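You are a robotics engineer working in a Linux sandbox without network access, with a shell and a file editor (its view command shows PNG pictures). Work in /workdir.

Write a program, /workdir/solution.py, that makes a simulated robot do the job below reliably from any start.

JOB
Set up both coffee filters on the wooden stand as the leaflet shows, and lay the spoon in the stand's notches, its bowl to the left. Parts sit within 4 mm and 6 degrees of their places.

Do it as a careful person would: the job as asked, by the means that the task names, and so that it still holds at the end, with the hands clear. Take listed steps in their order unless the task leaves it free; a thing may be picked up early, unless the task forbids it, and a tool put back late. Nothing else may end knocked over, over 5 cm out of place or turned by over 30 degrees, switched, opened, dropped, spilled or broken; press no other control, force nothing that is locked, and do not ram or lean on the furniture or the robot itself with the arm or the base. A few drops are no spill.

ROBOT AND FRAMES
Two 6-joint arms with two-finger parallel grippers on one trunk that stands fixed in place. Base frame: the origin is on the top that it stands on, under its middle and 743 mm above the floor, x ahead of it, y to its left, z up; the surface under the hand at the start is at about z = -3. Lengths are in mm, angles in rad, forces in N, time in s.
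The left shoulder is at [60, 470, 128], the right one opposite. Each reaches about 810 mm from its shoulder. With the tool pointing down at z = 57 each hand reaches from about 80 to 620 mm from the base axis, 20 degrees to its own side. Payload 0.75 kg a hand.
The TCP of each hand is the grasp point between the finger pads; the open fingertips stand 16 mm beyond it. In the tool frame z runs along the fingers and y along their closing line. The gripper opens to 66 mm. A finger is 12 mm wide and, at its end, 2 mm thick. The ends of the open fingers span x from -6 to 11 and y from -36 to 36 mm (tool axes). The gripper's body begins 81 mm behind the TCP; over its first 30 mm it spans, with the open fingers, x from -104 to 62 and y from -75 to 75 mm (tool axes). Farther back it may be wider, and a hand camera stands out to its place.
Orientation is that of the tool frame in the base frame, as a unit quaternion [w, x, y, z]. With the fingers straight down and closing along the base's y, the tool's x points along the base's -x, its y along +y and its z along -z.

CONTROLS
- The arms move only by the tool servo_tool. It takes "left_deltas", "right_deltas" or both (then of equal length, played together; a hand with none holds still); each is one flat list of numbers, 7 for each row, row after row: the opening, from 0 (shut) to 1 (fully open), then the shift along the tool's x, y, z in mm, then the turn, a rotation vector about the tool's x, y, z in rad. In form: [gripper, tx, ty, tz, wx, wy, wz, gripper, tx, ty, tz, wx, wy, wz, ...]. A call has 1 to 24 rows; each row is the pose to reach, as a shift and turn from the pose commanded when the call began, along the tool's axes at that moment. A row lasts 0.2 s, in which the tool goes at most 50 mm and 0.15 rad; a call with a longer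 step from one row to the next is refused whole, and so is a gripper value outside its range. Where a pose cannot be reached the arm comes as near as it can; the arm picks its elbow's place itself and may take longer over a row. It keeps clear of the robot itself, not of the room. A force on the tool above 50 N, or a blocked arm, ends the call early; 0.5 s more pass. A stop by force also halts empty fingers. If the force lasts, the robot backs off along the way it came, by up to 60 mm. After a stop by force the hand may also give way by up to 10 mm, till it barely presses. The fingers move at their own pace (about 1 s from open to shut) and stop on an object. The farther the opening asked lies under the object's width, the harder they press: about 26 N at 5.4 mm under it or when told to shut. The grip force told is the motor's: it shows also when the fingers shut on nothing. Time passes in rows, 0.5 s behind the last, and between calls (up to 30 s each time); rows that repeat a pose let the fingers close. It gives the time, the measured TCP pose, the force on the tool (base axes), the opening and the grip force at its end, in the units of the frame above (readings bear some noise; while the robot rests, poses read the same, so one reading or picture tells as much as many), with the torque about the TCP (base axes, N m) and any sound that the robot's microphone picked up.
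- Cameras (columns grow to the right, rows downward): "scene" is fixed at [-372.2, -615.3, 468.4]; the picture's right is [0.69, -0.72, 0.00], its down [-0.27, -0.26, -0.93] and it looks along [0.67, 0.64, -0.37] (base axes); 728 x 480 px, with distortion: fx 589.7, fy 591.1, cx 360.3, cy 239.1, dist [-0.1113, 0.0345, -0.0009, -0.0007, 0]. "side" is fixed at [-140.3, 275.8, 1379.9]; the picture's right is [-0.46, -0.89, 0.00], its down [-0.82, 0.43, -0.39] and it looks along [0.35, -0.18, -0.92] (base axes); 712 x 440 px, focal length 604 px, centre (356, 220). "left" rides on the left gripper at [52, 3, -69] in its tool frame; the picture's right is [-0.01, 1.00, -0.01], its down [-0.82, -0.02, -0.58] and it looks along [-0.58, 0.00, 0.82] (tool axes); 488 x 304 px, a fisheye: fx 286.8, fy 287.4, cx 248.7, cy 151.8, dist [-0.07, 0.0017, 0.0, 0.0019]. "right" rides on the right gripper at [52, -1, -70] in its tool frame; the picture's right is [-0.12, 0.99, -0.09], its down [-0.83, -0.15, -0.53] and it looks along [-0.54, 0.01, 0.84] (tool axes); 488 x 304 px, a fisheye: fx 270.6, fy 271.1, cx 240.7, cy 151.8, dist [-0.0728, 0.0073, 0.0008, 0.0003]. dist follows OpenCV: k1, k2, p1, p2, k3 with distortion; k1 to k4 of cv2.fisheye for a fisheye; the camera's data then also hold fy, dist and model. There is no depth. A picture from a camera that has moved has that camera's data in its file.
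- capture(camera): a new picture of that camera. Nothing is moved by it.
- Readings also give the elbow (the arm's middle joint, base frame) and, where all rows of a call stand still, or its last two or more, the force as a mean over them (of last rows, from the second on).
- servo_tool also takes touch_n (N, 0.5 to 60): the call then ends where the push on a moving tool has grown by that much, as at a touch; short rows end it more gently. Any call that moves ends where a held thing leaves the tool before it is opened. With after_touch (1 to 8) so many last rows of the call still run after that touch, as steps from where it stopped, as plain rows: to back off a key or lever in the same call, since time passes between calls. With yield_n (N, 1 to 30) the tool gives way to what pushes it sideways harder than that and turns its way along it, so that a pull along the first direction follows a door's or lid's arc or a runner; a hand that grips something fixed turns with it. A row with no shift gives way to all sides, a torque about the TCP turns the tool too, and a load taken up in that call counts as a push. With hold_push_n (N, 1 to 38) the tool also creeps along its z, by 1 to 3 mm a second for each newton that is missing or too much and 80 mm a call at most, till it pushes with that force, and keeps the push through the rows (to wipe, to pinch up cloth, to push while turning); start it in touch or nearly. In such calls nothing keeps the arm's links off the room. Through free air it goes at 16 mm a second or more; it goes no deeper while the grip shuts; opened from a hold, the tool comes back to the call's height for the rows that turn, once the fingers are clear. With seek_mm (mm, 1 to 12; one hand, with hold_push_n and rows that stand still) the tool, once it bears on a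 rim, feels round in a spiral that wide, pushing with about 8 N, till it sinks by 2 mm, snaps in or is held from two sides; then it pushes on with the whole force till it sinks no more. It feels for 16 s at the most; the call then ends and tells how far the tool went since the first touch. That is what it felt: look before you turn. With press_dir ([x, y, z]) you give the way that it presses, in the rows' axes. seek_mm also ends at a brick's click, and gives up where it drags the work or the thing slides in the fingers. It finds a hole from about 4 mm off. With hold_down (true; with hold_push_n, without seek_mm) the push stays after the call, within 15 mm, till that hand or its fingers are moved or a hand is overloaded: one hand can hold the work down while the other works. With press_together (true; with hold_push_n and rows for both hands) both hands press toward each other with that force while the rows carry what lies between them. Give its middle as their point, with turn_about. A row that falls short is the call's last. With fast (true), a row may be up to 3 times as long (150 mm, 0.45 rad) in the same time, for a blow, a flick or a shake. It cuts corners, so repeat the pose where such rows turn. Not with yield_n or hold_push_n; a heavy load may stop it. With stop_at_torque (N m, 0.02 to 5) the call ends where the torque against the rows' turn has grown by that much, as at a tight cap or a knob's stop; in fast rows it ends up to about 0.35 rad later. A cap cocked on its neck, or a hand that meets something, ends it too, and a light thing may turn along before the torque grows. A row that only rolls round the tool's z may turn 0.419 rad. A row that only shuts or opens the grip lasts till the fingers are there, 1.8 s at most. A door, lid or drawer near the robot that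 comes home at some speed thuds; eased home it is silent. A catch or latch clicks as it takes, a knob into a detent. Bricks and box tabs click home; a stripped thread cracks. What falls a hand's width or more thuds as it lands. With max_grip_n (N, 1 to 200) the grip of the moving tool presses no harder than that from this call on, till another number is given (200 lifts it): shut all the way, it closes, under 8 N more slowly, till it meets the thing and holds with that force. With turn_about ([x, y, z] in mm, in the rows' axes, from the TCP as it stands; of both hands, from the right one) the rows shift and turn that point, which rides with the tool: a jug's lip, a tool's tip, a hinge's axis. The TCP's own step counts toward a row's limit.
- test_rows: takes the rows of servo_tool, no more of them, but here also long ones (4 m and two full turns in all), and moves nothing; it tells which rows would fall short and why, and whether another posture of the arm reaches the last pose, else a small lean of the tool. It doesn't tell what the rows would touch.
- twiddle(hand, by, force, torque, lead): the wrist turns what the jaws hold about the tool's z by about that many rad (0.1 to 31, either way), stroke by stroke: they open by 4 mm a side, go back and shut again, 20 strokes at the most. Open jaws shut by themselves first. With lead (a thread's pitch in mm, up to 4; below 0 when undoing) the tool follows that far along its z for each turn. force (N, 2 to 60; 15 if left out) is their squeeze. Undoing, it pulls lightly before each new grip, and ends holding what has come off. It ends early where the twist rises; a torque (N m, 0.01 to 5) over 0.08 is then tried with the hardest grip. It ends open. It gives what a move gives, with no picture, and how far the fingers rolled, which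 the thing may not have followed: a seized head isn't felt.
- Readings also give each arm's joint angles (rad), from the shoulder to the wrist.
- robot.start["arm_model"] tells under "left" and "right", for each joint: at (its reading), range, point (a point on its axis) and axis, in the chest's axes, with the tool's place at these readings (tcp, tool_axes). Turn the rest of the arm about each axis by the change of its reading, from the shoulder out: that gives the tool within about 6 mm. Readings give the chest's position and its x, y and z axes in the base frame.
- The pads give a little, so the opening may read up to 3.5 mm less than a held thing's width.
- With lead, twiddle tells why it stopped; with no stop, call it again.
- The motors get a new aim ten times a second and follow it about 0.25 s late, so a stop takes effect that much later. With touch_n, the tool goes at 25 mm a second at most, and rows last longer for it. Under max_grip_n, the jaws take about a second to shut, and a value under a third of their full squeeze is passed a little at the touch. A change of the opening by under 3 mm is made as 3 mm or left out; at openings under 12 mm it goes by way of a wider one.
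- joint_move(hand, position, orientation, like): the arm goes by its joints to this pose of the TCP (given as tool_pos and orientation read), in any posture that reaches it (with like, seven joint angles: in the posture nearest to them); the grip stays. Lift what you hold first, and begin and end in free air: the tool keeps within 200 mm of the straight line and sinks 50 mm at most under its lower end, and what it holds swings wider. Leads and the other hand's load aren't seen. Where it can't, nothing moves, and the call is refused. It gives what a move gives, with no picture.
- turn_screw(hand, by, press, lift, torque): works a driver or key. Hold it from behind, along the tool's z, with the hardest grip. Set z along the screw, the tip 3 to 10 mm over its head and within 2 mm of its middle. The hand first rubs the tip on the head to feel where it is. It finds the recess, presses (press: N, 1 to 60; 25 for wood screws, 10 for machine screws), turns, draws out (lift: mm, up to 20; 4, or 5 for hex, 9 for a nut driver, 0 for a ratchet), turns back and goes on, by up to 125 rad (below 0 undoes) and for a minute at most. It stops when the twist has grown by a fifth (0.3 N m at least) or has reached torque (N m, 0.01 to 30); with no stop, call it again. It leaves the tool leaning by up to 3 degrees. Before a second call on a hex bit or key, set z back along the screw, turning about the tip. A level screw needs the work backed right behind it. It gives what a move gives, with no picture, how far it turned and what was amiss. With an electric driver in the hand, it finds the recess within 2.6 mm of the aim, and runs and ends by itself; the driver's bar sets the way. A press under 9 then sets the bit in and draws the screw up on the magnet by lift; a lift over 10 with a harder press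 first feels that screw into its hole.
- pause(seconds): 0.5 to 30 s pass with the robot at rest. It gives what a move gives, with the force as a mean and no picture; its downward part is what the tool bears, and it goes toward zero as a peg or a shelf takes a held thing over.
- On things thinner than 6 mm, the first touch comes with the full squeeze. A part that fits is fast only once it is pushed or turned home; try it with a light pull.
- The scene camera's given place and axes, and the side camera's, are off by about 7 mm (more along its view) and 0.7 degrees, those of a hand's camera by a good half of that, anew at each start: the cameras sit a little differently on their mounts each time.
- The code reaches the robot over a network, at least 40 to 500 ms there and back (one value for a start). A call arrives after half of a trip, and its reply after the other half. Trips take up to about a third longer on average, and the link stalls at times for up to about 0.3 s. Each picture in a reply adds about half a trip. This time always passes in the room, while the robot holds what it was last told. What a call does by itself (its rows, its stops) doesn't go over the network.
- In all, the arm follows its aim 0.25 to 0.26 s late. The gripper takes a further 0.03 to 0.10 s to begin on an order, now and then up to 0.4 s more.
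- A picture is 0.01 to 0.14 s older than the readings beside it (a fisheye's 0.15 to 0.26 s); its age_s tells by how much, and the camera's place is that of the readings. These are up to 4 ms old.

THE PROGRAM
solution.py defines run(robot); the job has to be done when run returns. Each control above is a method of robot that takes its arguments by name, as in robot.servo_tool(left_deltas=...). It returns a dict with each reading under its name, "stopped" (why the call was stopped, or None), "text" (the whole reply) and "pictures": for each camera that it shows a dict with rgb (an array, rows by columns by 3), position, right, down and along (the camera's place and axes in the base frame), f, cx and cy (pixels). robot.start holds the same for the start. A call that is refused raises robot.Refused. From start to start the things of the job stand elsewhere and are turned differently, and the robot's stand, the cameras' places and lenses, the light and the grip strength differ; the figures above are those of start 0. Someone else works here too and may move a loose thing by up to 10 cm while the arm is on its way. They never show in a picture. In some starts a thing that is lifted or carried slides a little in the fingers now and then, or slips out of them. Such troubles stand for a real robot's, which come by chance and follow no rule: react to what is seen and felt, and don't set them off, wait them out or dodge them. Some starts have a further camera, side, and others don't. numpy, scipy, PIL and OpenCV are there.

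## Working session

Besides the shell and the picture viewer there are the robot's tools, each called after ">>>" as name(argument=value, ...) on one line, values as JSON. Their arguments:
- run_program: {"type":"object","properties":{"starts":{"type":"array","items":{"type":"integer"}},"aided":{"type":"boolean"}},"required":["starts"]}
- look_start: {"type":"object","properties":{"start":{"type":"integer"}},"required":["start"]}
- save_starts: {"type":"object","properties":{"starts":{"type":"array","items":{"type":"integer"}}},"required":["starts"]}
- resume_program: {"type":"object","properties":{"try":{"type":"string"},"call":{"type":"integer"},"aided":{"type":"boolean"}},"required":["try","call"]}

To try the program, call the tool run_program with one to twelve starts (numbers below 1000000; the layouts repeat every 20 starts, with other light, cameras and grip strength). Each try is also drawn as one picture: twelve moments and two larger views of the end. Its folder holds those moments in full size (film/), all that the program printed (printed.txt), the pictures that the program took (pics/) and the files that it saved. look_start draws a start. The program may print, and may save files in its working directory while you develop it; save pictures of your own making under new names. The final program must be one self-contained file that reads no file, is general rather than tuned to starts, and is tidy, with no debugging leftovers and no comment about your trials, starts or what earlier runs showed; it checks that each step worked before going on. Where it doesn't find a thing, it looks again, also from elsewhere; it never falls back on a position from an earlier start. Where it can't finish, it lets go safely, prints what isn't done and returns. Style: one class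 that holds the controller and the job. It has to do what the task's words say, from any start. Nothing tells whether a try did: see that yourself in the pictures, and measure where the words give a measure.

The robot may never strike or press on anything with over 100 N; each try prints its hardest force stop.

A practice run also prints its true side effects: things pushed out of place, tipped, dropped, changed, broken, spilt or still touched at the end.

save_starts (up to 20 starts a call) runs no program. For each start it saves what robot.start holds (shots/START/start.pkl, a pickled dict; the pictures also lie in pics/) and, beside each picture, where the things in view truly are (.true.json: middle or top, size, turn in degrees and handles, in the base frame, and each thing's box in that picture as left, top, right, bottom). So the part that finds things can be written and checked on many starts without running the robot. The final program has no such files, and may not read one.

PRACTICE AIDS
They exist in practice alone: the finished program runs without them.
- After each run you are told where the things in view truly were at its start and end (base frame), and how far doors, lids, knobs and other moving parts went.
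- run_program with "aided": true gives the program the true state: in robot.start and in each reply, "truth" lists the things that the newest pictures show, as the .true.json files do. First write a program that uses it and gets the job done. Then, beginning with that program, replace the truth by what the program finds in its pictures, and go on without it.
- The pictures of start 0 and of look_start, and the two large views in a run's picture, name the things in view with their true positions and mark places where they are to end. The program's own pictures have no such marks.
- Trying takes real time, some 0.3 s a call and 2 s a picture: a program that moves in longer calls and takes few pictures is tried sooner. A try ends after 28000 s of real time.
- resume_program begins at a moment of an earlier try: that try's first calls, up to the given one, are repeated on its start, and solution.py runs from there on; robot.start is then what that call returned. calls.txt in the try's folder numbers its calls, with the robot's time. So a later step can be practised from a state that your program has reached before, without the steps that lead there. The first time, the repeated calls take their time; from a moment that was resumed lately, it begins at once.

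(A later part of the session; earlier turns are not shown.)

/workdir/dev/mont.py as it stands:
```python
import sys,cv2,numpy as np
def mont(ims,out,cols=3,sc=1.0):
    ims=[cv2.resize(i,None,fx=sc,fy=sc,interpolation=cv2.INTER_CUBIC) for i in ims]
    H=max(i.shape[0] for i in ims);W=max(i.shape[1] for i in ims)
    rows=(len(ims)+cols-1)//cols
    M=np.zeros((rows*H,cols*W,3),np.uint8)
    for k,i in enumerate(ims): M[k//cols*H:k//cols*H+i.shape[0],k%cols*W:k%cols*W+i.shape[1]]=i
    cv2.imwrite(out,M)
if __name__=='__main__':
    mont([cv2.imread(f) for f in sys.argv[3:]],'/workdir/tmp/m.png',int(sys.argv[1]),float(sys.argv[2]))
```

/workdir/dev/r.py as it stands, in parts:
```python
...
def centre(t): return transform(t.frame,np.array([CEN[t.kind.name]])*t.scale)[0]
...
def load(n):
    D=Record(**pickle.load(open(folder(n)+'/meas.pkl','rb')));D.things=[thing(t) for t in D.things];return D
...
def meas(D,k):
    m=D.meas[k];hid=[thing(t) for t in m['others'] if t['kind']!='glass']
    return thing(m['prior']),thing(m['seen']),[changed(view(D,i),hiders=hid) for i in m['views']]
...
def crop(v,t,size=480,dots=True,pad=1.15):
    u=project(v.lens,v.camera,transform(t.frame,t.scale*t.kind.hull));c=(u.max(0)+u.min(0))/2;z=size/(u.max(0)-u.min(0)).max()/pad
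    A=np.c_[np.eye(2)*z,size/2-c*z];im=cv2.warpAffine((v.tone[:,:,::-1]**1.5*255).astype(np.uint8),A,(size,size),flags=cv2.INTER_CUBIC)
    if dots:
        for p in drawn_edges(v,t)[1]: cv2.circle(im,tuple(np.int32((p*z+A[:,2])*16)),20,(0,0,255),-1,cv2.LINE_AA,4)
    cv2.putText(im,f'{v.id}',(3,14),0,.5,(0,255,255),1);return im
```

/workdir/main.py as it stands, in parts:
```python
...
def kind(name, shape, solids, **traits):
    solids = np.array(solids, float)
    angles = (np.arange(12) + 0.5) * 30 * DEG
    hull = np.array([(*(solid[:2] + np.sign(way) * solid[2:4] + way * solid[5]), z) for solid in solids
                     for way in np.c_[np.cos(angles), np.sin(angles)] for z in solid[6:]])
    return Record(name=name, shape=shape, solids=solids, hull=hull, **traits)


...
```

```bash
cd /workdir && ./lg 32_79 700 1300 | head -120; cat dev/log.py dev/tr.py
```

```text
703 creep 7 from [-0.2 0.2 -18.4] to [0.5 0.5 -0.4] j3 132
704 grip 0 -> 50.0 15.3 [-0.3 -0.1 -1.4]
705 lift 25 n1 went [-0.4 -0.5 26.1]
707 meas cup [141] like 0.99 d [-1.1 -0.1 0.1] tilt 0.2>0.6
711 meas cup [142] like 0.97 d [0. -0.1 0.1] tilt 1.1>1.1
711 meas stand [142] like 0.67 d [0.8 0.2 0.4] tilt 0.0>0.0
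717 creep 6 from [2. 0.5 -8.8] to [0.1 0.7 1.] j3 66
728 land 11 off [1. -0.2 0.6] [-8.3, -12.0, 2.8]
730 meas cup [143] like 1.01 d [-0.1 -0.2 0.4] tilt 2.6>2.0
730 LOWERED cup [1.1 0.4 1.3] tilt 2.0
732 grip 62 -> 62.0 0.1 [0.1 0.2 0.]
733 lift 38 n1 went [-0.9 -2. 33.2]
733 placed off [1.1 0.4 1.3] polar [56.7 483.8 174.3 17.1 0.2 -0.7]
740 meas cup [144, 145] like 0.99 d [1.7 -0.2 0.4] tilt 0.0>0.2
740 DONE cup [56.8 19.9 85.4] tilt 0.2 calls 61
740 PICK disc right [31.4 -105.4 -6.] tilt 1 polar [94. 364. 33.2 -124. -0.4 0.7]
744 meas disc [146] like 1.16 d [0.8 0.1 0.1] tilt 0.8>0.1
747 meas disc [146, 147] like 1.17 d [0.1 0.1 0.] tilt 0.1>0.1
753 creep 6 from [-2.2 -0. -17.5] to [0.5 -0.4 -0.2] j3 113
758 creep 5 from [0.5 -0.4 -11.9] to [0.2 -0.3 -0.6] j3 114
759 grip 0 -> 10.4 17.6 [-0.6 -0. -0.1]
760 lift 25 n1 went [0.5 0.4 24.5]
762 meas disc [148] like 1.14 d [0.1 0.6 -0.5] tilt 0.3>0.3
763 HOOK DROP disc [33.2 -106.3 80.6]
764 grip 22 -> 22.4 0.2 [-0.2 -0.1 1.2]
766 grip 0 -> 0.0 0.1 [0.3 -0.3 0.1]
768 meas disc [149] like 0.08 d [4.6 -5.2 3.9] tilt 0.3>4.3
770 grip 17 -> 16.9 0.1 [-0. 0.3 0.3]
771 lift 31 n1 went [-0.1 -0.3 32.9]
803 meas disc [155, 156] like 1.06 d [1.4 -0.1 0.7] tilt 0.7>0.1
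803 FAIL set_up the disc was not where it should be
812 meas stand [157, 158] like 0.76 d [0.5 0.4 0.1] tilt 0.0>0.0
822 meas cup [159, 160] like 0.83 d [-0.4 -0.3 -0.6] tilt 0.1>1.2
829 meas cup [161, 162] like 0.97 d [-0.6 -0.3 -0.5] tilt 0.2>0.1
829 PICK disc right [38.5 -99.6 -6.3] tilt 0 polar [92.9 369.4 33. -122.9 0.1 -0.1]
833 meas disc [163] like 1.15 d [0. -0. 0.4] tilt 0.1>0.2
836 meas disc [163, 164] like 1.15 d [-0.2 0. -0.] tilt 0.2>0.2
843 creep 7 from [-1. 0.6 -18.6] to [0.2 -0.1 0.3] j3 112
848 creep 5 from [0.2 -0.1 -11.3] to [0.2 -0.5 0.6] j3 113
849 grip 0 -> 10.6 16.8 [0.3 -0.7 -1.3]
850 lift 25 n1 went [0.4 0.3 25.2]
852 meas disc [165] like 1.11 d [0.4 0.3 -0.5] tilt 0.4>0.4
856 meas disc [166] like 0.87 d [-0.1 0.3 -1.9] tilt 1.1>4.0
856 meas stand [166] like 0.70 d [0.1 0. -0.3] tilt 0.0>0.0
861 creep 5 from [0.4 -0.2 -10.7] to [-0.3 0.1 -0.3] j3 62
872 creep 11 from [-0.1 0.5 -27.3] to [0.1 -0.2 -0.5] j3 67
881 land 9 off [-0.4 -0.1 1.2] [-5.3, -7.8, 3.8]
883 meas disc [167] like 0.50 d [0.4 0.4 -0.4] tilt 2.5>2.0
883 LOWERED disc [-0.6 -0.4 1.2] tilt 2.5
885 grip 17 -> 16.7 0.1 [0.6 -0.4 -0.1]
886 lift 31 n1 went [-1. -0.8 28.1]
886 placed off [-0.6 -0.4 1.2] polar [56.3 482.4 170.1 -86.1 1. 0.8]
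893 meas disc [168, 169] like 1.02 d [1.1 0.3 0.4] tilt 0.0>0.2
893 DONE disc [56.2 19.9 104.5] tilt 0.2 calls 64
893 PICK disc left [130.8 -107.6 3.1] tilt 0 polar [-83. 581. 43.4 8. -0.3 -13.8]
900 meas disc [170] like 1.07 d [-0.1 -0.2 1.] tilt 0.3>0.2
903 meas disc [170, 171] like 1.09 d [0.1 0. 0.] tilt 0.2>0.2
912 creep 9 from [-0.5 0.5 -17.5] to [-0.7 -0. 0.8] j3 61
919 creep 7 from [-0.7 -0. -10.8] to [-0. 0.3 0.8] j3 62
920 grip 0 -> 10.5 16.2 [-0.1 0.1 -0.8]
921 lift 25 n1 went [0.4 -1.6 17.9]
923 meas disc [172] like 1.09 d [0.3 -0.1 -0.3] tilt 1.7>1.7
928 meas disc [173] like 1.03 d [0.1 0.1 -0.] tilt 1.2>1.3
928 meas stand [173] like 0.58 d [-1.2 0.1 -0.2] tilt 0.0>0.0
934 creep 6 from [1.9 0.7 -15.3] to [0.3 0.4 -0.1] j3 72
949 creepFAIL 15 from [0.6 0. -27.1] to [-0.4 1. -19.1] j3 77
951 meas disc [174] like 0.94 d [0. 1.1 -0.4] tilt 4.0>0.3
951 LOWERED disc [0.8 -1.8 35.3] tilt 4.0
955 lift 59 n4 went [0.8 0.1 60.9]
958 meas disc [175] like 1.02 d [-0.1 0.9 0.2] tilt 0.1>2.9
965 creep 7 from [-0.5 1.8 -14.6] to [0.1 -0.2 0.2] j3 71
980 creepFAIL 15 from [0.3 -0.6 -26.8] to [-0.3 -0.8 -18.2] j3 77
982 meas disc [176] like 1.01 d [-0.4 0.5 0.6] tilt 3.0>0.3
982 LOWERED disc [0.9 -0. 34.1] tilt 3.0
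986 lift 59 n4 went [1.2 -0.7 59.1]
989 meas disc [177] like 0.99 d [-0.6 1.5 1.4] tilt 0.1>3.6
996 creep 7 from [-0.3 0.2 -15.4] to [0.3 -0.2 0.4] j3 71
1012 creepFAIL 16 from [0.6 -0.6 -26.6] to [-0.7 0.6 -17.3] j3 77
1014 meas disc [178] like 0.93 d [-0.5 0.7 1.8] tilt 3.2>0.4
1014 LOWERED disc [1.1 -0.8 33.2] tilt 3.2
1017 lift 59 n3 went [-8.1 14.8 60.1]
1020 meas disc [179] like 0.97 d [-0.3 0.4 2.] tilt 0.7>1.7
1032 creep 12 from [-1.1 2.6 -17.] to [0.5 -0.3 0.8] j3 72
1048 creepFAIL 16 from [0.8 -0.7 -26.2] to [-1. 1.3 -16.3] j3 78
1050 meas disc [180] like 0.81 d [-0.4 0.8 2.7] tilt 3.6>0.5
1050 LOWERED disc [0.9 -2.3 32.2] tilt 3.6
1054 lift 59 n4 went [0.4 -1.3 61.6]
1054 FAIL place the disc does not go down into its seat
1082 creep 25 from [-1.8 0.1 -53.8] to [-0.1 0.2 -1.1] j3 62
1084 grip 17 -> 16.7 0.0 [0.1 -0.3 -0.1]
1085 lift 31 n1 went [0.3 -1.9 24.4]
1093 meas stand [181, 182] like 0.91 d [-0.4 0. -0.2] tilt 0.0>0.0
1100 meas cup [183, 184] like 0.81 d [-1.4 4.2 0.] tilt 1.2>0.8
1110 meas cup [185, 186] like 1.00 d [0.7 0.2 1.1] tilt 0.1>0.6
1110 PICK disc left [130.6 -107.8 4.1] tilt 0 polar [-83. 581.3 44.4 -22. 0. -13.8]
1118 meas disc [187] like 0.92 d [0. -0.8 -0.7] tilt 0.2>0.4
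1121 meas disc [187, 188] like 0.94 d [0.2 0.3 0.3] tilt 0.4>0.2
1129 creep 8 from [-2.9 0.3 -17.9] to [-0.1 -0.8 -0.4] j3 61
1134 creep 5 from [-0.1 -0.8 -12.] to [0.1 0.1 -0.8] j3 62
1135 grip 0 -> 10.6 16.3 [0.1 0.1 -1.]
1137 lift 25 n2 went [-1. -2.8 25.2]
1139 meas disc [189] like 0.87 d [0.4 0.5 0.] tilt 2.6>2.3
1144 meas disc [190] like 1.01 d [0.1 1. 0.2] tilt 1.2>1.9
1144 meas stand [190] like 0.57 d [0.2 1.7 0.1] tilt 0.0>0.0
1158 creep 14 from [1.1 0.8 -16.8] to [-0.2 -0.5 0.8] j3 69
1184 creep 26 from [0. -0.9 -26.2] to [-0.5 0.5 0.9] j3 77
1195 land 11 off [-0.1 -0. 15.] [-7.1, 9.1, 30.0]
1197 meas disc [191] like 0.22 d [-2.9 1.2 4.] tilt 4.0>12.7
1197 LOWERED disc [0. -1. 14.8] tilt 4.0
1200 lift 59 n3 went [-7.6 12.9 57.4]
1204 meas disc [192] like 0.53 d [2.2 -0. 11.8] tilt 0.2>14.9
1209 creep 5 from [-1. 0.5 -14.8] to [0.5 0.5 -1.] j3 72
1222 creep 13 from [0.7 0.1 -28.] to [0.2 0.5 -0.3] j3 77
1237 land 15 off [0.9 -1.2 14.7] [-8.2, 13.5, 20.2]
1239 meas disc [193] like 0.17 d [-0.1 3.2 -0.] tilt 0.6>7.0
1239 LOWERED disc [-0.4 -1.3 14.6] tilt 0.6
1242 lift 59 n3 went [-8.2 12.6 61.2]
1245 meas disc [194] like 0.63 d [4.4 -4.5 10.] tilt 0.4>17.9
1252 creep 7 from [-1.1 1.1 -17.] to [0.1 0.2 -0.7] j3 72
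1265 creep 13 from [0.4 -0.2 -27.7] to [-0. 0.2 -0.4] j3 77


# ---- dev hook: logs to log.txt, measurements to meas.pkl
import pickle, time, traceback
np.set_printoptions(precision=1, suppress=True, linewidth=170)
_L=[];_M=[];_S=dict(calls=0,clock=0,truth=None,pics=0,last=None);_T=[]
def _log(*a): _L.append(f"{_S['calls']:4d} "+' '.join(str(x) for x in a))
def _thing(t): return dict(kind=t.kind.name,frame=t.frame.copy(),scale=t.scale,likeness=getattr(t,'likeness',None))
class _Robot:
    def __init__(s,r): s.r=r; s.start=r.start; s.Refused=r.Refused
    def capture(s,camera):
        r=s.r.capture(camera=camera);_S['calls']+=1;_S['pics']+=1;_S['truth']=r.get('truth');return r
    def servo_tool(s,**k):
        r=s.r.servo_tool(**k);_S['calls']+=1;_S['clock']=r['clock'];_S['last']=r
        n='left' if 'left_deltas' in k else 'right'
        _T.append((_S['calls'],n,len(k[n+'_deltas'])//7,r[n+'_tool_pos'],r[n+'_joint angles'],r[n+'_ft_force'],r[n+'_gripper_width'],r[n+'_grip_force']))
        if r['stopped']: _log('  STOP',r['stopped'],r[n+'_ft_force'],r[n+'_gripper_width'])
        for key in r:
            if 'sound' in key or 'heard' in key: _log('  SOUND',key,r[key])
        return r
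def _wrap(name,after=None,before=None):
    f=getattr(CoffeeSetter,name,None)
    if f is None: return
    def g(self,*a,**k):
        n=_S['calls'];b=before(self,*a,**k) if before else None
        try: r=f(self,*a,**k)
        except RuntimeError as e:
            if not hasattr(e,'seen'): e.seen=1;_log('  FAIL',name,e)
            raise
        if after: after(self,r,_S['calls']-n,b,*a,**k)
        return r
    setattr(CoffeeSetter,name,g)
_V=[]
def _a_look(self,v,n,b,arm):
    v.id=len(_V);v.call=_S['calls'];v.truth=_S['truth'];_V.append(Record(view=v if not self.stand else changed(v,tone=None,field=None,free=None)))
def _a_meas(self,r,n,b,thing,views,spread,guesses=None):
    _M.append(dict(prior=_thing(thing),seen=_thing(r),views=[v.id for v in views],spread=spread,held=views[-1].arm.load is thing,others=[_thing(t) for t in [self.stand]+self.parts if t is not thing]))
    _log('  meas',thing.kind.name,[v.id for v in views],f"like {r.likeness:.2f} d",middle_of(r)-middle_of(thing),f"tilt {tilt_of(thing.frame)/DEG:.1f}>{tilt_of(r.frame)/DEG:.1f}")
_wrap('look',_a_look);_wrap('measure',_a_meas)
_wrap('creep',lambda self,r,n,b,arm,point,target,*a,**k:_log('  creep' if r else '  creepFAIL',n,'from',b,'to',target-transform(tool_at(arm,arm.joints),point[None])[0],f'j3 {arm.joints[2]/DEG:.0f}'),
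      lambda self,arm,point,target,*a,**k:target-transform(tool_at(arm,arm.joints),point[None])[0])
_wrap('lift',lambda self,r,n,b,arm,rise:_log(f'  lift {rise:.0f} n{n} went',(tool_at(arm,arm.joints)-b)[:3,3]),lambda self,arm,rise:tool_at(arm,arm.joints))
_wrap('land',lambda self,r,n,b,arm,point,place:_log('  land',n,'off',place_of(arm,point)-place,_S['last'][arm.name+'_ft_force']))
_wrap('lower',lambda self,r,n,b,arm,seat:_log('  LOWERED',arm.load.kind.name,r[:3,3],f'tilt {tilt_of(r)/DEG:.1f}'))
_wrap('grip',lambda self,r,n,b,arm,o,*a,**k:_log(f'  grip {o:.0f} -> {arm.width}',_S['last'][arm.name+'_grip_force'],(tool_at(arm,arm.joints)-b)[:3,3]),lambda self,arm,*a,**k:tool_at(arm,arm.joints))
_wrap('pick',None,lambda self,arm,part,hold,*a:_log('PICK',part.kind.name,arm.name,part.frame[:3,3],f'tilt {tilt_of(part.frame)/DEG:.0f} polar',to_polar(arm,part.frame@hold)/[DEG,1,1,DEG,DEG,DEG]))
_wrap('place',lambda self,r,n,b,arm,seat,*a:_log('  placed off',b.frame[:3,3]-seat[:3,3],'polar',to_polar(arm,tool_at(arm,arm.joints))/[DEG,1,1,DEG,DEG,DEG]),lambda self,arm,*a:arm.load)
_wrap('set_up',lambda self,r,n,b,m:_log('DONE',m.part.kind.name,(inv(self.stand.frame)@m.part.frame)[:3,3]/self.stand.scale,f'tilt {tilt_of(m.part.frame)/DEG:.1f} calls {n}'))
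_wrap('survey',lambda self,r,n,b:_log('SURVEY stand',self.stand.frame[:3,3],f'{bearing(self.stand.frame[:3,0])/DEG:.0f} s {self.stand.scale:.3f} like {self.stand.likeness:.2f}',' '.join(f'{p.kind.name[:2]}{p.likeness:.2f}' for p in self.parts)))
_C=[];_wrap('__init__',lambda self,*a:_C.append(self))
_run=run
def run(robot):
    t0=time.time()
    try: _run(_Robot(robot))
    except Exception: _log(traceback.format_exc());print(traceback.format_exc()[-200:])
    end=robot.capture(camera='scene').get('truth') if 'truth' in robot.start else None
    print(f"calls {_S['calls']} pics {_S['pics']} clock {_S['clock']:.0f} real {time.time()-t0:.0f} cpu {time.process_time():.0f}")
    open('log.txt','w').write('\n'.join(_L)+'\n');c=_C[0]
    views=[dict(arm=v.arm.name,lens=v.lens,width=v.width,rgb=cv2.imencode('.png',v.rgb)[1],joints=v.joints,call=v.call,truth=v.truth) for v in (w.view for w in _V)]
    pickle.dump(dict(arms=[(setattr(a,"load",None),a)[1] for a in c.arms],views=views,meas=_M,trace=_T,start=robot.start.get('truth'),end=end,things=[_thing(t) for t in c.things()],
                     mounts=[make_arm(robot.start,a.name).mount for a in c.arms]),open('meas.pkl','wb'))
from r import *
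D=load(sys.argv[1]);last={}
for i,v in enumerate(D.views):
    if not int(sys.argv[2])<=i<int(sys.argv[3]): continue
    for t in v['truth'] or []:
        if t['name'] in NAME.values() and (t['centre'][2]>80 or 'stand' in t['name']):
            k=(t['name'].split()[-1],int(t['centre'][1]>float(sys.argv[4])))
            if k in last and 0<norm(np.subtract(last[k],t['centre']))<10 or k not in last: print(i,v['call'],*k,*np.int32(t['centre']),end=' | ')
            last[k]=t['centre']
print([ (t['centre'],t['yaw'],t['size']) for t in D.end if 'stand' in t['name']])
```

```bash
cd /workdir && cat dev/r.py dev/ih.py; ./lg 32_79 0 700 | grep -E "DONE|SURVEY|HOOK|FAIL|stand"; ./lg 32_79 1300 3000 | grep -E "DONE|HOOK|FAIL|LOWERED|meas cup|PICK"
```

```text
import sys,pickle,glob,time,json
sys.path.insert(0,'/workdir');sys.path.insert(0,'/workdir/dev')
from main import *
import main
from mont import mont
np.set_printoptions(precision=1,suppress=True,linewidth=170)
KINDS={k.name:k for k in STACK+[SPOON,STAND,LEAFLET,SPOON_REST,ROOM,TRUNK,SHOULDER]}
NAME={'stand':'wooden coffee stand','glass':'coffee glass','plate':'filter plate','cup':'filter cup','press disc':'coffee press disc','lid':'filter lid','spoon':'coffee spoon'}
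CEN={'stand':(0,0,12),'glass':(0,0,36),'plate':(0,0,9.5),'cup':(0,0,28),'press disc':(0,0,16),'lid':(0,0,12.5),'spoon':(-27.5,0,5)}
def centre(t): return transform(t.frame,np.array([CEN[t.kind.name]])*t.scale)[0]
def thing(d): return Record(**{**d,'kind':KINDS[d['kind']]})
def folder(n): return glob.glob(f'/workdir/runs/{int(n):03d}_*')[0] if str(n).isdigit() else '/workdir/runs/'+'{:03d}_start{}'.format(*map(int,n.split('_')))
def load(n):
    D=Record(**pickle.load(open(folder(n)+'/meas.pkl','rb')));D.things=[thing(t) for t in D.things];return D
def view(D,i):
    d=D.views[i];rgb=cv2.imdecode(d['rgb'],1)
    v=Record(**{**d,'arm':next(a for a in D.arms if a.name==d['arm']),'rgb':rgb,'hiders':[],'tone':np.sqrt(rgb.astype(np.float32)/255),'id':i});mask_view(v);place_view(v);return v
def over(v,ts=(),z=2,label=''):
    im=cv2.resize(v.rgb[:,:,::-1],None,fx=z,fy=z,interpolation=cv2.INTER_CUBIC)
    for t,c in zip(ts,[(0,255,0),(0,0,255),(255,0,0)]*9):
        for p in drawn_edges(v,t)[1]: cv2.circle(im,tuple(np.int32(((p+.5)*z-.5)*16)),int(8*z*.8),c,-1,cv2.LINE_AA,4)
    cv2.putText(im,f'{v.id} {label}',(3,14),0,.5,(0,255,255),1);return im
def meas(D,k):
    m=D.meas[k];hid=[thing(t) for t in m['others'] if t['kind']!='glass']
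    return thing(m['prior']),thing(m['seen']),[changed(view(D,i),hiders=hid) for i in m['views']]
if __name__=='__main__':
    # r.py RUN zoom cols view ids...: overlays of the last measurement that ends with each view
    D=load(sys.argv[1]);ims=[]
    for i in map(int,sys.argv[4:]):
        ks=[k for k,m in enumerate(D.meas) if m['views'][-1]==i]
        if ks: p,s,vs=meas(D,ks[-1]);ims.append(over(vs[-1],[s],float(sys.argv[2]),f'{s.likeness:.2f}'))
        else: ims.append(over(view(D,i),[],float(sys.argv[2])))
    mont(ims,'/workdir/tmp/m.png',int(sys.argv[3]))
def crop(v,t,size=480,dots=True,pad=1.15):
    u=project(v.lens,v.camera,transform(t.frame,t.scale*t.kind.hull));c=(u.max(0)+u.min(0))/2;z=size/(u.max(0)-u.min(0)).max()/pad
    A=np.c_[np.eye(2)*z,size/2-c*z];im=cv2.warpAffine((v.tone[:,:,::-1]**1.5*255).astype(np.uint8),A,(size,size),flags=cv2.INTER_CUBIC)
    if dots:
        for p in drawn_edges(v,t)[1]: cv2.circle(im,tuple(np.int32((p*z+A[:,2])*16)),20,(0,0,255),-1,cv2.LINE_AA,4)
    cv2.putText(im,f'{v.id}',(3,14),0,.5,(0,255,255),1);return im
from r import *
D=load(sys.argv[1]);ims=[]
for i in map(int,sys.argv[2:]):
    k=[k for k,m in enumerate(D.meas) if m['views'][-1]==i and m['held']][0];p,s,vs=meas(D,k);v=vs[-1]
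    T=min((t for t in v.truth if t['name']==NAME[p.kind.name]),key=lambda t:norm(centre(p)-t['centre']))
    print(i,'true-prior',T['centre']-centre(p),'true-seen',T['centre']-centre(s),'tilt',T.get('tilt'),f'{tilt_of(p.frame)/DEG:.0f}>{tilt_of(s.frame)/DEG:.0f}')
    u=project(v.lens,v.camera,transform(v.tool,FINGERTIP[None]+10*Z))[0];im=over(v,[p,s],2);x,y=(u*2).astype(int);ims.append(cv2.getRectSubPix(im,(380,380),(float(x),float(y))))
mont(ims,'/workdir/tmp/m.png',3)
0 HOOK tip [] drop ['cup', 'plate', 'disc']
108 SURVEY stand [306.5 -12.9 4.4] -91 s 0.949 like 1.00 pl1.03 li0.97 cu0.97 cu0.95 li0.93 pr0.85 pl0.81 pr0.
116 meas stand [32, 33] like 1.11 d [0.3 0.3 0.] tilt 0.0>0.0
144 meas stand [37] like 0.85 d [0.1 0.1 0.4] tilt 0.0>0.0
169 DONE glass [56.5 17.8 9.9] tilt 0.3 calls 53
201 meas stand [44] like 0.59 d [-0. -0.2 0.7] tilt 0.0>0.0
228 DONE glass [-56.3 17.2 9.6] tilt 0.3 calls 59
256 HOOK DROP plate [324.9 -68.9 118.6]
289 FAIL set_up the plate was not where it should be
296 meas stand [59, 60] like 0.88 d [0.1 0. -0.1] tilt 0.0>0.0
310 DONE plate [57.7 17.4 75.3] tilt 1.5 calls 7
352 meas stand [69] like 0.92 d [-0.2 -0.7 -0.1] tilt 0.0>0.0
377 DONE plate [-55.8 17.4 74.9] tilt 0.7 calls 67
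403 HOOK DROP cup [333.5 62.7 116.4]
586 FAIL set_up the cup was not where it should be
597 meas stand [126, 127] like 0.81 d [-0.6 -0.3 0.1] tilt 0.0>0.0
649 meas stand [135] like 0.59 d [0.4 1.3 0.8] tilt 0.0>0.0
679 DONE cup [-54. 18.6 85.5] tilt 0.1 calls 64
1328 LOWERED disc [-0.4 -1.1 15.2] tilt 0.5
1331 FAIL place the disc does not go down into its seat
1379 meas cup [200, 201] like 0.81 d [-1.1 1.4 0.4] tilt 0.8>2.1
1397 meas cup [204, 205] like 1.02 d [0.1 -0.1 0.3] tilt 0.6>0.5
1397 PICK cup left [321. 44.9 85.6] tilt 2 polar [-58.4 501.9 141.9 12.5 0. -4.9]
1404 meas cup [206] like 0.81 d [0.3 -1. -0.6] tilt 2.1>1.8
1407 meas cup [206, 207] like 0.82 d [-0. 0.5 -0.9] tilt 1.8>2.3
1429 meas cup [208] like 0.78 d [0.8 -1.3 0.3] tilt 1.4>1.7
1452 meas cup [209] like 0.70 d [0. -0. 0.] tilt 0.9>0.8
1452 LOWERED cup [-0.8 0.2 -0.3] tilt 0.8
1463 meas cup [210, 211] like 0.83 d [0.9 0.2 0.7] tilt 0.0>0.3
1463 DONE cup [-55.6 19. 85.8] tilt 0.3 calls 66
1463 PICK disc left [130.8 -108.3 3.7] tilt 0 polar [-83.1 581.8 43.9 38.1 0.1 -14.2]
1512 creepFAIL 16 from [-0.2 -0.7 -28.3] to [-0.6 0.9 -19.] j3 78
1514 LOWERED disc [1. -1.5 34.9] tilt 4.0
1548 creepFAIL 16 from [0.4 -0.3 -27.4] to [-0.1 0.6 -18.5] j3 77
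1550 LOWERED disc [0.6 -1. 34.6] tilt 2.7
1588 creepFAIL 16 from [-0.1 -0.5 -27.3] to [-0.4 0.7 -18.4] j3 77
1590 LOWERED disc [0.9 -1.3 34.5] tilt 3.2
1624 creepFAIL 15 from [0.1 -0.5 -27.5] to [-0.5 0.9 -18.3] j3 77
1626 LOWERED disc [0.8 -1.2 34.] tilt 2.9
1630 FAIL place the disc does not go down into its seat
```

```bash
cd /workdir && cat src/35_find.py src/50_plan.py
```

```text
def agreement(thing, views, blur=0.0, motions=np.eye(4)[None]):
    """How well the thing's edges, under each motion, run along edges of the views (1 at best)."""
    total, count = np.zeros(len(motions)), 0
    for view in views:
        points, _, normals = drawn_edges(view, thing)
        if len(points) < 12:
            continue
        every = 2 if blur else 1
        sigma = blur / PIXEL / norm(points.mean(0) - view.camera[:3, 3])
        field = cv2.GaussianBlur(view.field, (0, 0), sigma) if blur else view.field
        pixels = project(view.lens, view.camera, transform(motions, points[::every]))
        total += (sample(field, pixels) * -doubled(normals[::every])).sum((1, 2))
        count += pixels.shape[1]
    return total / max(count, 40)


def search(thing, views, spread, tries=200):
    """The best of many poses round the thing's, drawn ever closer to the better ones."""
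    random, blur = np.random.default_rng(0), max(spread[3:6].max() / 3, 0.7)
    changes, best = np.zeros((1, 7)), thing
    for share in (1, 0.5, 0.3, 0.15):
        changes = np.r_[changes, random.choice(changes, tries) + share * spread * random.normal(size=(tries, 7))]
        rigid = about(middle_of(thing), pose(changes[:, :3], changes[:, 3:6])) @ thing.frame
        scales = thing.scale * (1 + changes[:, 6])
        grown = rigid.copy()
        grown[:, :3, :3] *= (scales / best.scale)[:, None, None]
        order = np.argsort(-agreement(best, views, blur * share ** 0.5, grown @ inv(best.frame)))
        best, changes = changed(thing, frame=rigid[order[0]], scale=scales[order[0]]), changes[order[:12]]
    return best


def views_of(thing, views, count=7):
    """The views that show most of the thing, and from nearest."""
    worth = np.array([len(drawn_edges(view, thing)[0]) / norm(middle_of(thing) - view.camera[:3, 3]) ** 2
                      for view in views])
    return [views[n] for n in np.argsort(-worth)[:count] if worth[n] > 0]


# ---------------------------------------------------------------- finding things on the table

def from_above(view, height):
    """The view as it lies on the map at this height, and how well it shows each cell."""
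    cells = [8 * np.arange(count // 8) + 3.5 for count in MAP_SIZE]
    flat = np.stack(np.meshgrid(*cells), -1) * MAP_CELL + MAP_CORNER
    points = np.dstack([flat, np.full(flat.shape[:2], height)])
    sight = view.camera[:3, 3] - points
    weight = unit(sight)[..., 2] ** 2 * np.minimum(1, 350 / norm(sight, axis=2))
    pixels, weight = (cv2.resize(coarse.astype(np.float32), MAP_SIZE)
                      for coarse in (project(view.lens, view.camera, points), weight))
    return sample(view.tone, pixels), (weight * sample(view.free, pixels))[..., None]


def level_field(views, height):
    """The spectrum of the edges on which the views agree at this height, as seen from above."""
    total, weights = 0, 0.3
    for view in views:
        tone, weight = from_above(view, height)
        total, weights = total + edge_field(tone) * weight, weights + weight
    field = cv2.GaussianBlur(total / weights, (0, 0), 1)
    return fft.fft2(field[..., 0] + 1j * field[..., 1])


def peaks_of(scores, count):
    """The highest peaks on the map, each as its cell and its place."""
    cells = map(tuple, np.argwhere(scores == ndimage.maximum_filter(scores, 15)))
    return [(cell, MAP_CORNER + MAP_CELL * np.array(cell[::-1]))
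            for cell in sorted(cells, key=lambda cell: -scores[cell])[:count]]


def likely_places(sort, levels, floors, scales, count):
    """Where the edges, seen from above, look most like a thing of this sort."""
    eyes = 300 * np.array([(0.5, 0.1, 1), (-0.1, 0.5, 1), (-0.5, -0.1, 1), (0.1, -0.5, 1)])
    edges = np.vstack([part for eye in eyes for part in sort.shape(eye)])
    versions = list(product([0] if sort.round else np.arange(0, 360, 6) * DEG, floors, scales))
    best, chosen = np.full(MAP_SIZE[::-1], -1.0), np.zeros(MAP_SIZE[::-1], int)
    for n, (yaw, floor, scale) in enumerate(versions):
        points = transform(pose(yaw * Z, floor * Z), scale * edges[:, :3])
        ways = doubled(transform(pose(yaw * Z), edges[:, 3:])) @ (1, 1j)
        cells, heights, spectrum = np.round(points / MAP_CELL).astype(int), 6 * np.round(points[:, 2] / 6), 0
        for height in np.unique(heights[np.abs(ways) > 0.5]):
            pattern, here = np.zeros(best.shape, np.complex64), heights == height
            np.add.at(pattern, (cells[here, 1], cells[here, 0]), ways[here])
            spectrum = spectrum + levels(height) * fft.fft2(pattern).conj()
        score = fft.ifft2(spectrum).real / len(edges)
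        chosen[score > best], best = n, np.maximum(best, score)
    places = []
    for cell, place in peaks_of(best, count):
        yaw, floor, scale = versions[chosen[cell]]
        places.append(Record(kind=sort, frame=pose(yaw * Z, np.r_[place, floor]), scale=scale))
    return places


def doubt(tilt=0.0, yaw=0.0, aside=0.0, height=0.0, size=0.0):
    """How far a thing may be off, in degrees, mm and as a share of its size."""
    return np.array([tilt * DEG, tilt * DEG, yaw * DEG, aside, aside, height, size]) + 1e-6


def pin_down(guesses, views, spread):
    """The thing where the views show it near one of the guesses, with how like itself it looks."""
    best, views = changed(guesses[0], likeness=0.0), views_of(guesses[0], views)
    for guess in guesses if views else ():
        found = fit(search(guess, views, spread), views, spread, (3, 2.5, 2, 1.5, 1.2))
        found.likeness = agreement(found, views)[0] / found.kind.clarity
        if found.kind is GLASS and len(views) > 1 and not is_lying(found):  # any circle passes for the milk
            found.likeness = min(found.likeness, 2.6 * agreement(changed(found, kind=GLASS_RIM), views)[0])
        best = found if found.likeness > best.likeness else best
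    if best.kind.round:
        best.frame = best.frame @ pose(turn_of(inv(best.frame) @ guesses[0].frame) * Z)
    return best


def tilts(thing, angle):
    """The thing as it stands, and leaning to six sides."""
    turns = [angle * DEG * (np.cos(way) * X + np.sin(way) * Y) for way in np.arange(6) * 60 * DEG]
    return [thing] + [changed(thing, frame=frame) for frame in about(middle_of(thing), pose(turns)) @ thing.frame]


def find_stand(views):
    levels = cache(lambda height: level_field(views, height))
    found = [pin_down([place, changed(place, frame=place.frame @ pose(np.pi * Z))], views, doubt(0, 2, 3, 4, 0.02))
             for place in likely_places(STAND, levels, [4], [0.95, 1, 1.05], 3)]
    return max(found, key=lambda stand: stand.likeness)


def is_apart(thing, others):
    """Whether the thing lies beside the others, or else on top of a tall one."""
    return all(norm((middle_of(thing) - middle_of(other))[:2]) > 35
               or thing.frame[2, 3] > max(top_of(other) - 8, TALL) for other in others)


def is_free(thing, fixtures):
    """Whether a part can lie there, unlike one that is printed on the leaflet."""
    return gap_to(fixtures, np.array([thing.frame[:3, 3], middle_of(thing)]) + 20 * Z) > 0


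def is_borne(thing, others):
    """Whether the thing lies low or on one of the others, and not in mid-air."""
    return thing.frame[2, 3] < TALL or gap_to(others, thing.frame[None, :3, 3]) < 25


def find_parts(wanted, views, stand, known, fixtures):
    """What looks like the wanted sorts of parts, apart from the known things; the likeliest first."""
    def is_missing(sort, others):
        return sum(other.kind is sort for other in others) < sum(other is sort for other in wanted)

    levels = cache(lambda height: level_field(views, height))
    places, found, tops = [], [], sorted(map(top_of, known))
    for sort in (sort for sort in STACK + [SPOON] if is_missing(sort, [])):
        floors = [stand.frame[2, 3] + rise for rise in ((-9, 0, 14) if sort.round else (0, 13))] + tops[-1:]
        likely = likely_places(sort, levels, floors, [stand.scale], 16 if sort.round else 4)
        places += enumerate(place for place in likely if is_free(place, fixtures) and is_borne(place, known))
    # A glass's faint edges fit other round things too, so glasses are looked for last.
    for _, place in sorted(places, key=lambda entry: (entry[1].kind is GLASS, entry[0])):
        sure = [part for part in found if part.likeness > 0.92]
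        if is_apart(place, known + sure) and (is_missing(place.kind, sure) or place.kind is GLASS):
            found.append(pin_down(tilts(place, 17), views, doubt(5, 0, 4, 4)) if place.kind.round
                         else pin_down([place], views, doubt(2, 3, 3, 3)))
    return sorted((part for part in found if part.likeness > 0.55 and is_free(part, fixtures)),
                  key=lambda part: (part.likeness < LIKE, -part.likeness * (0.72 if part.kind is GLASS else 1)))


def find_lying(sort, views, stand, fixtures):
    """What looks like such a part on its side, where the views differ from those that they repeat."""
    total, weights, found = 0, 0.1, []
    for view in views:
        (now, weight), (before, earlier) = (from_above(one, stand.frame[2, 3] + 20) for one in (view, view.repeats))
        total, weights = total + (now - before) * weight * earlier, weights + weight * earlier
    lying = [Record(kind=sort, frame=heading @ pose(88 * DEG * X), scale=stand.scale) for heading in HEADINGS]
    for _, place in peaks_of(norm(cv2.GaussianBlur(total / weights, (0, 0), 8), axis=2), 3):
        guesses = [set_on(part, np.r_[place, stand.frame[2, 3] - BOARD / 2]) for part in lying]
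        if is_free(guesses[0], fixtures):
            found.append(pin_down(guesses, views, doubt(2, 6, 12, 4)))
    return sorted((part for part in found if part.likeness > FAINT), key=lambda part: -part.likeness)


def find_leaflet(views, points, stand):
    """The leaflet's face: the plane of the printed features, then its outline."""
    table = stand.frame[2, 3] - BOARD
    points = points[(points[:, 0] > stand.frame[0, 3] + 70) & (points[:, 2] > table + 15) & (points[:, 2] < 280)]
    rows = np.c_[np.ones(len(points)), points[:, 1], points[:, 2] - table]
    trios = np.random.default_rng(0).integers(len(points), size=(300, 3))
    planes = (np.linalg.pinv(rows[trios]) @ points[trios, :1])[..., 0]
    near = np.abs(planes[planes[:, 2] > 0.25] @ rows.T - points[:, 0]) < 4  # unlike the wall, it leans back
    printed = near[near.sum(1).argmax()]
    plane = np.linalg.lstsq(rows[printed], points[printed, 0], rcond=None)[0]
    middle = np.percentile(points[printed, 1], [5, 95]).mean()
    along = unit(np.array([plane[1], 1, 0]))
    frame = pose(bearing(-along) * Z, (plane[0] + plane[1] * middle, middle, table)) @ pose(-np.arctan(plane[2]) * X)
    leaflet = Record(kind=LEAFLET, frame=frame, scale=1.0)
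    shifts = pose(shift=np.arange(-80, 81, 2)[:, None] * along)
    return changed(leaflet, frame=shifts[agreement(leaflet, views, 2, shifts).argmax()] @ frame)


# ---------------------------------------------------------------- planning

def hand_points(width):
    """Points all over the hand, in the tool's frame."""
    cuts = finger_corners(width)
    cuts = np.concatenate([cuts, (cuts[:, :3] + cuts[:, 1:4]) / 2], 1)
    parts = [cuts, (cuts[:, :, :2] + cuts[:, :, 2:]) / 2]
    for box in HAND:
        parts.append(np.stack(np.meshgrid(*[np.linspace(a, b, (b - a) // 25 + 2) for a, b in box]), -1))
    return np.vstack([part.reshape(-1, 3) for part in parts])


def own_room(arm, tools):
    """How far the hand stays outside the zone that the arm keeps free round its shoulder."""
    points = hand_points(0)
    hand = transform(tools, points[points[:, 0] < 30]) - arm.points[1]
    return np.hypot(norm(hand[..., :2], axis=-1), np.maximum(hand[..., 2] - 50, 0)).min(-1) - 112


def strain(arm, tools, rise):
    """How awkward each pose is for the arm, also that much higher; infinite out of reach."""
    tools = np.stack([tools, moved(tools, rise * Z)])
    joints, room = joints_for(arm, tools)
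    free = own_room(arm, tools[0])
    cost = ((np.maximum(62 * DEG - joints[..., 2], 0) / (9 * DEG)) ** 2 + (joints[..., 3] / (25 * DEG)) ** 2
            + (joints[..., 5] / (150 * DEG)) ** 4 + (np.maximum(24 - free, 0) / 7) ** 2)
    possible = (room > 0.02) & (free > 0) & (np.abs(to_polar(arm, tools)[..., 3]) < 172 * DEG)
    return np.where(possible, cost, np.inf).max(0)


def crowding(tools, width, things, wish=12.0, least=1.0):
    """How tight it is for the hand to come down to each pose; infinite where it would more than graze."""
    points = transform(tools, hand_points(width))
    gap = np.min([gap_to(things, points + rise * Z) for rise in (0, 7, 20, 45)], 0)
    return np.where(gap > least - 3, 9 * np.maximum(1 - gap / wish, 0) ** 2 + 25 * np.maximum(least - gap, 0), np.inf)


def grasps(part):
    """The ways to hold a part, as tool poses in its frame."""
    turns = (0, np.pi) if part.kind in (STAND, PLATE, SPOON) else (0,)
    steepest = 49 if is_lying(part) else 35
    return np.array([pose(turn * Z, part.scale * np.array(part.kind.grip) + 3 * abs(np.sin(lean)) * Z)
                     @ pose(lean * Y) @ TOOL_DOWN @ pose(shift=-FINGERTIP)
                     for turn, lean in product(turns, np.arange(-steepest, steepest + 1, 7) * DEG)])


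def open_width(part):
    return min(part.kind.gape, FULL_OPENING)


def release_width(part):
    return np.clip(part.scale * part.kind.width + (5.5 if part.kind in SLIGHT else 12), 13, FULL_OPENING)


def grip_depth(part):
    """How far the fingertips reach down past the part's top."""
    return (top_of(part) - transform(part.frame, part.scale * part.kind.grip[2] * Z[None])[0, 2]
            + np.sin(tilt_of(part.frame)) * abs(part.kind.grip[1]))


def stances(part):
    """The turns that do a part no harm: a round one may face any way; the spoon may roll, and falls flat."""
    rolls = np.array([0, 8, 15, 20, 25, 30] if part.kind is SPOON else [0]) * DEG
    return HEADINGS if part.kind.round else about(5 * Z, pose(rolls[:, None] * X))


def pick_options(arm, part, holds, things):
    """For each hold the best tool pose to take the part, and its cost."""
    tools = part.frame @ stances(part) @ holds[:, None]
    costs = (strain(arm, tools, grip_depth(part) + HOVER) + crowding(tools, open_width(part), things)
             + crowding(tools, open_width(part), [part], 2.5, 0.3) / 3 + 50 * np.abs(stances(part)[:, 2, 1]))
    for miss in arm.misses:
        costs += 15 * (norm((tools - miss)[..., :3, 3], axis=-1) < 20) * (norm(turn_of(tools @ inv(miss)), axis=-1) < 0.3)
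    return tools[np.arange(len(holds)), costs.argmin(1)], costs.min(1)


def place_options(arm, part, holds, seat, things):
    """For each hold the best pose of the part on its seat, and its cost; a load keeps its stance if it can."""
    frames = seat @ stances(part)
    tools = frames @ holds[:, None]
    costs = (strain(arm, tools, part.kind.sink + HOVER) + (1 + tools[..., 2, 2]) * 15
             + crowding(tools, release_width(part), things, 5 if part.kind is DISC else 8, 0))
    costs -= 3 * bool(arm.load) * (norm(turn_of(tools @ inv(tool_at(arm, arm.joints))), axis=-1) < 7 * DEG)
    return frames[costs.argmin(1)], costs.min(1)


def clamped(part, tool):
    """The part's pose once the pads have shut: midway between them, and a square handle flat against them."""
    local, (along, _, height) = inv(tool) @ part.frame, part.kind.grip
    middle = transform(local, part.scale * np.array([[along, 0, max(height, part.kind.middle)]]))[0]
    turn = np.cross(local[:3, 1] * np.sign(local[1, 1]), Y) * (not part.kind.round)
    return tool @ about(middle, pose(turn, -middle * Y)) @ local


def plan_move(arms, part, seat, things, leeway=0.0):
    """The arm and grasp that best take the part to the seat; no arm if it sits there already."""
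    if sits(part, seat, leeway):
        return Record(arm=None, part=part, cost=-100)
    holds, plans = grasps(part), []
    for arm in arms:
        tools, costs = pick_options(arm, part, holds, things)
        if np.isfinite(costs).any():
            costs = costs + place_options(arm, part, holds, seat, things)[1]
        plans.append(Record(arm=arm, part=part, seat=seat, hold=inv(part.frame) @ tools[costs.argmin()],
                            cost=costs.min() + norm((seat - part.frame)[:2, 3]) / 100))
    return min(plans, key=lambda plan: plan.cost)


def viewpoint(arm, thing, things, like, unlike=()):
    """A tool pose for a close look at the thing: turned like one pose, and from elsewhere than some views."""
    leans = pose(np.arange(-36, 37, 12)[:, None] * DEG * Y)
    ahead = np.array([[15, 0, -80], [25, 0, -115], [35, 0, -160]]) * (1.6 if thing.kind is STAND else 1)
    tools = (pose(shift=middle_of(thing)) @ HEADINGS @ leans[:, None] @ TOOL_DOWN @ pose(shift=ahead)[:, None, None])
    sight = (tools @ arm.mount)[..., :3, 3] - middle_of(thing)
    path = middle_of(thing) + sight[..., None, :] * np.linspace(0.3, 1, 8)[:, None]
    outline = transform(inv(tools @ arm.mount) @ thing.frame, thing.scale * thing.kind.hull)
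    shown = sample(arm.window.free, project(arm.window.lens, np.eye(4), outline).reshape(-1, len(thing.kind.hull), 2))
    costs = (strain(arm, tools, 0) + crowding(tools, FULL_OPENING, things + [thing], 25, 10)
             + 10 * (1 - shown.mean(1).reshape(tools.shape[:-2]))
             + 8 * (1 - unit(sight)[..., 2]) + norm(sight, axis=-1) / 30 + 4 * (gap_to(things, path) < 8)
             + norm(turn_of(tools @ inv(like)), axis=-1) / 2)
    for view in unlike:
        costs += 12 * np.maximum(1 - norm(unit(sight) - unit(view.camera[:3, 3] - middle_of(thing)), axis=-1) / 0.8, 0)
    if not np.isfinite(costs.min()):
        raise RuntimeError(f"the {thing.kind.name} cannot be looked at")
    return tools[np.unravel_index(costs.argmin(), costs.shape)]


def sweep(arm, first, last, pull=0.0):
    """Joint angles round the shoulder between two tool poses, drawn in by pull and where the arm is short."""
    share = np.linspace(0, 1, 25)[:, None]
    polar = (1 - share) * to_polar(arm, first) + share * to_polar(arm, last)
    polar[:, 1] -= pull * np.sin(np.pi * share[:, 0])
    wrist = from_polar(arm, polar)[:, :3] @ (0, 0, -200, 1) - arm.points[1]
    polar[:, 1] -= np.maximum(norm(wrist[:, :2], axis=1) - np.sqrt(np.maximum(594 ** 2 - wrist[:, 2] ** 2, 0)), 0)
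    return np.clip(joints_for(arm, from_polar(arm, polar))[0], *arm.limits.T)


def plan_route(arm, goal, points, things):
    """Three legs, up, across and down, that keep the points clear of the things."""
    start, best, least = tool_at(arm, arm.joints), None, np.inf
    for lift, pull in sorted(product((0, 20, 45, 75, 110, 150), (0, 60, 130)), key=sum):
        if lift + pull >= least:
            break
        top = max(start[2, 3], goal[2, 3]) + lift
        high = [moved(tool, (top - tool[2, 3]) * Z) for tool in (start, goal)]
        legs = np.array([sweep(arm, start, high[0]), sweep(arm, *high, pull), sweep(arm, high[1], goal)])
        tools = tool_at(arm, legs)
        gaps = gap_to(things, transform(tools, points))
        cost = lift + pull + 2 * ((25 - gaps.min(1)) ** 2).sum() + 0.2 * ((25 - gaps[1]) ** 2).sum()
        cost += 30 * max(-own_room(arm, tools).min(), 0)
        free = gaps[1].min() > min(gaps[0, -1] - 1, 0) and gaps[2].min() > 0
        if cost < least and free and np.abs(np.diff(legs, axis=1)).max() < 0.5:
            best, least = legs, cost
    if best is None:
        raise RuntimeError("there is no free way for the hand")
    return best


def timed(arm, joints, pace):
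    """Rows along a leg, easing in and out, at most pace mm a row."""
    tools = tool_at(arm, joints)
    stretch = np.abs(np.diff(joints[:, 2])) / np.sin(np.clip(joints[1:, 2] - 0.2, 0.2, np.pi / 2))
    steps = np.max([norm(np.diff(tools[:, :3, 3], axis=0), axis=1), 300 * stretch,
                    330 * norm(turn_of(tools[1:] @ inv(tools[:-1])), axis=1)], 0)
    gone = np.r_[0, np.cumsum(steps)]
    rows = int(np.ceil(gone[-1] / pace * np.pi / 2 + min(gone[-1] / 10, 2)))
    marks = gone[-1] * (1 - np.cos(np.linspace(0, np.pi, rows + 1)[1:])) / 2
    return np.transpose([np.interp(marks, gone, column) for column in joints.T])


def gate(arm, place, height):
    """The point at that height from which a swing of the shoulder alone comes down on the place."""
    outward = (place - arm.points[1]) * (X + Y)
    rise = place[2] - arm.points[1, 2] + np.array([height, 2])
    return place + height * Z + outward * np.diff(rise ** 2) / (2 * outward @ outward) * (height < 20)


def sits(part, seat, leeway):
    """Whether the part lies well on the seat."""
    off = changed(part, frame=inv(seat) @ part.frame)
    axis = Z if part.kind.round else X
    return (norm(middle_of(off)[:2]) < leeway and abs(off.frame[2, 3]) < 3.5
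            and norm(off.frame[:3, :3] @ axis - axis) < 4.5 * DEG and tilt_of(off.frame) < 15 * DEG)
```

```bash
cd /workdir/dev && cat > q79.py <<'E'
from r import *
D=load('32_79');ims=[]
for last in (138,160,184,211):
    ks=[k for k,m in enumerate(D.meas) if m['views'][-1]==last]
    if not ks: print('none',last); continue
    p,s,vs=meas(D,ks[-1])
    for v in vs:
        ims.append(crop(v,s,300,pad=1.5))
    T=[ (t['name'],t['centre'],t.get('tilt')) for t in vs[-1].truth if 'cup' in t['name'] and t['centre'][1]>0]
    print(last,s.kind.name,centre(s),T)
for i in (174,191):
    ks=[k for k,m in enumerate(D.meas) if m['views'][-1]==i];p,s,vs=meas(D,ks[0]);ims.append(crop(vs[-1],p,300,pad=1.8))
mont(ims,'/workdir/tmp/m.png',5)
E
python q79.py
```

```text
138 cup [324.7  38.  112. ] [('filter cup', [324.0, 37.0, 110.0], 180)]
160 cup [324.6  37.8 111.5] [('filter cup', [324.0, 37.0, 110.0], 180)]
184 cup [323.1  42.  111.3] [('filter cup', [323.0, 41.0, 110.0], 180)]
211 cup [325.   40.1 112. ] [('filter cup', [324.0, 39.0, 110.0], 180)]
```

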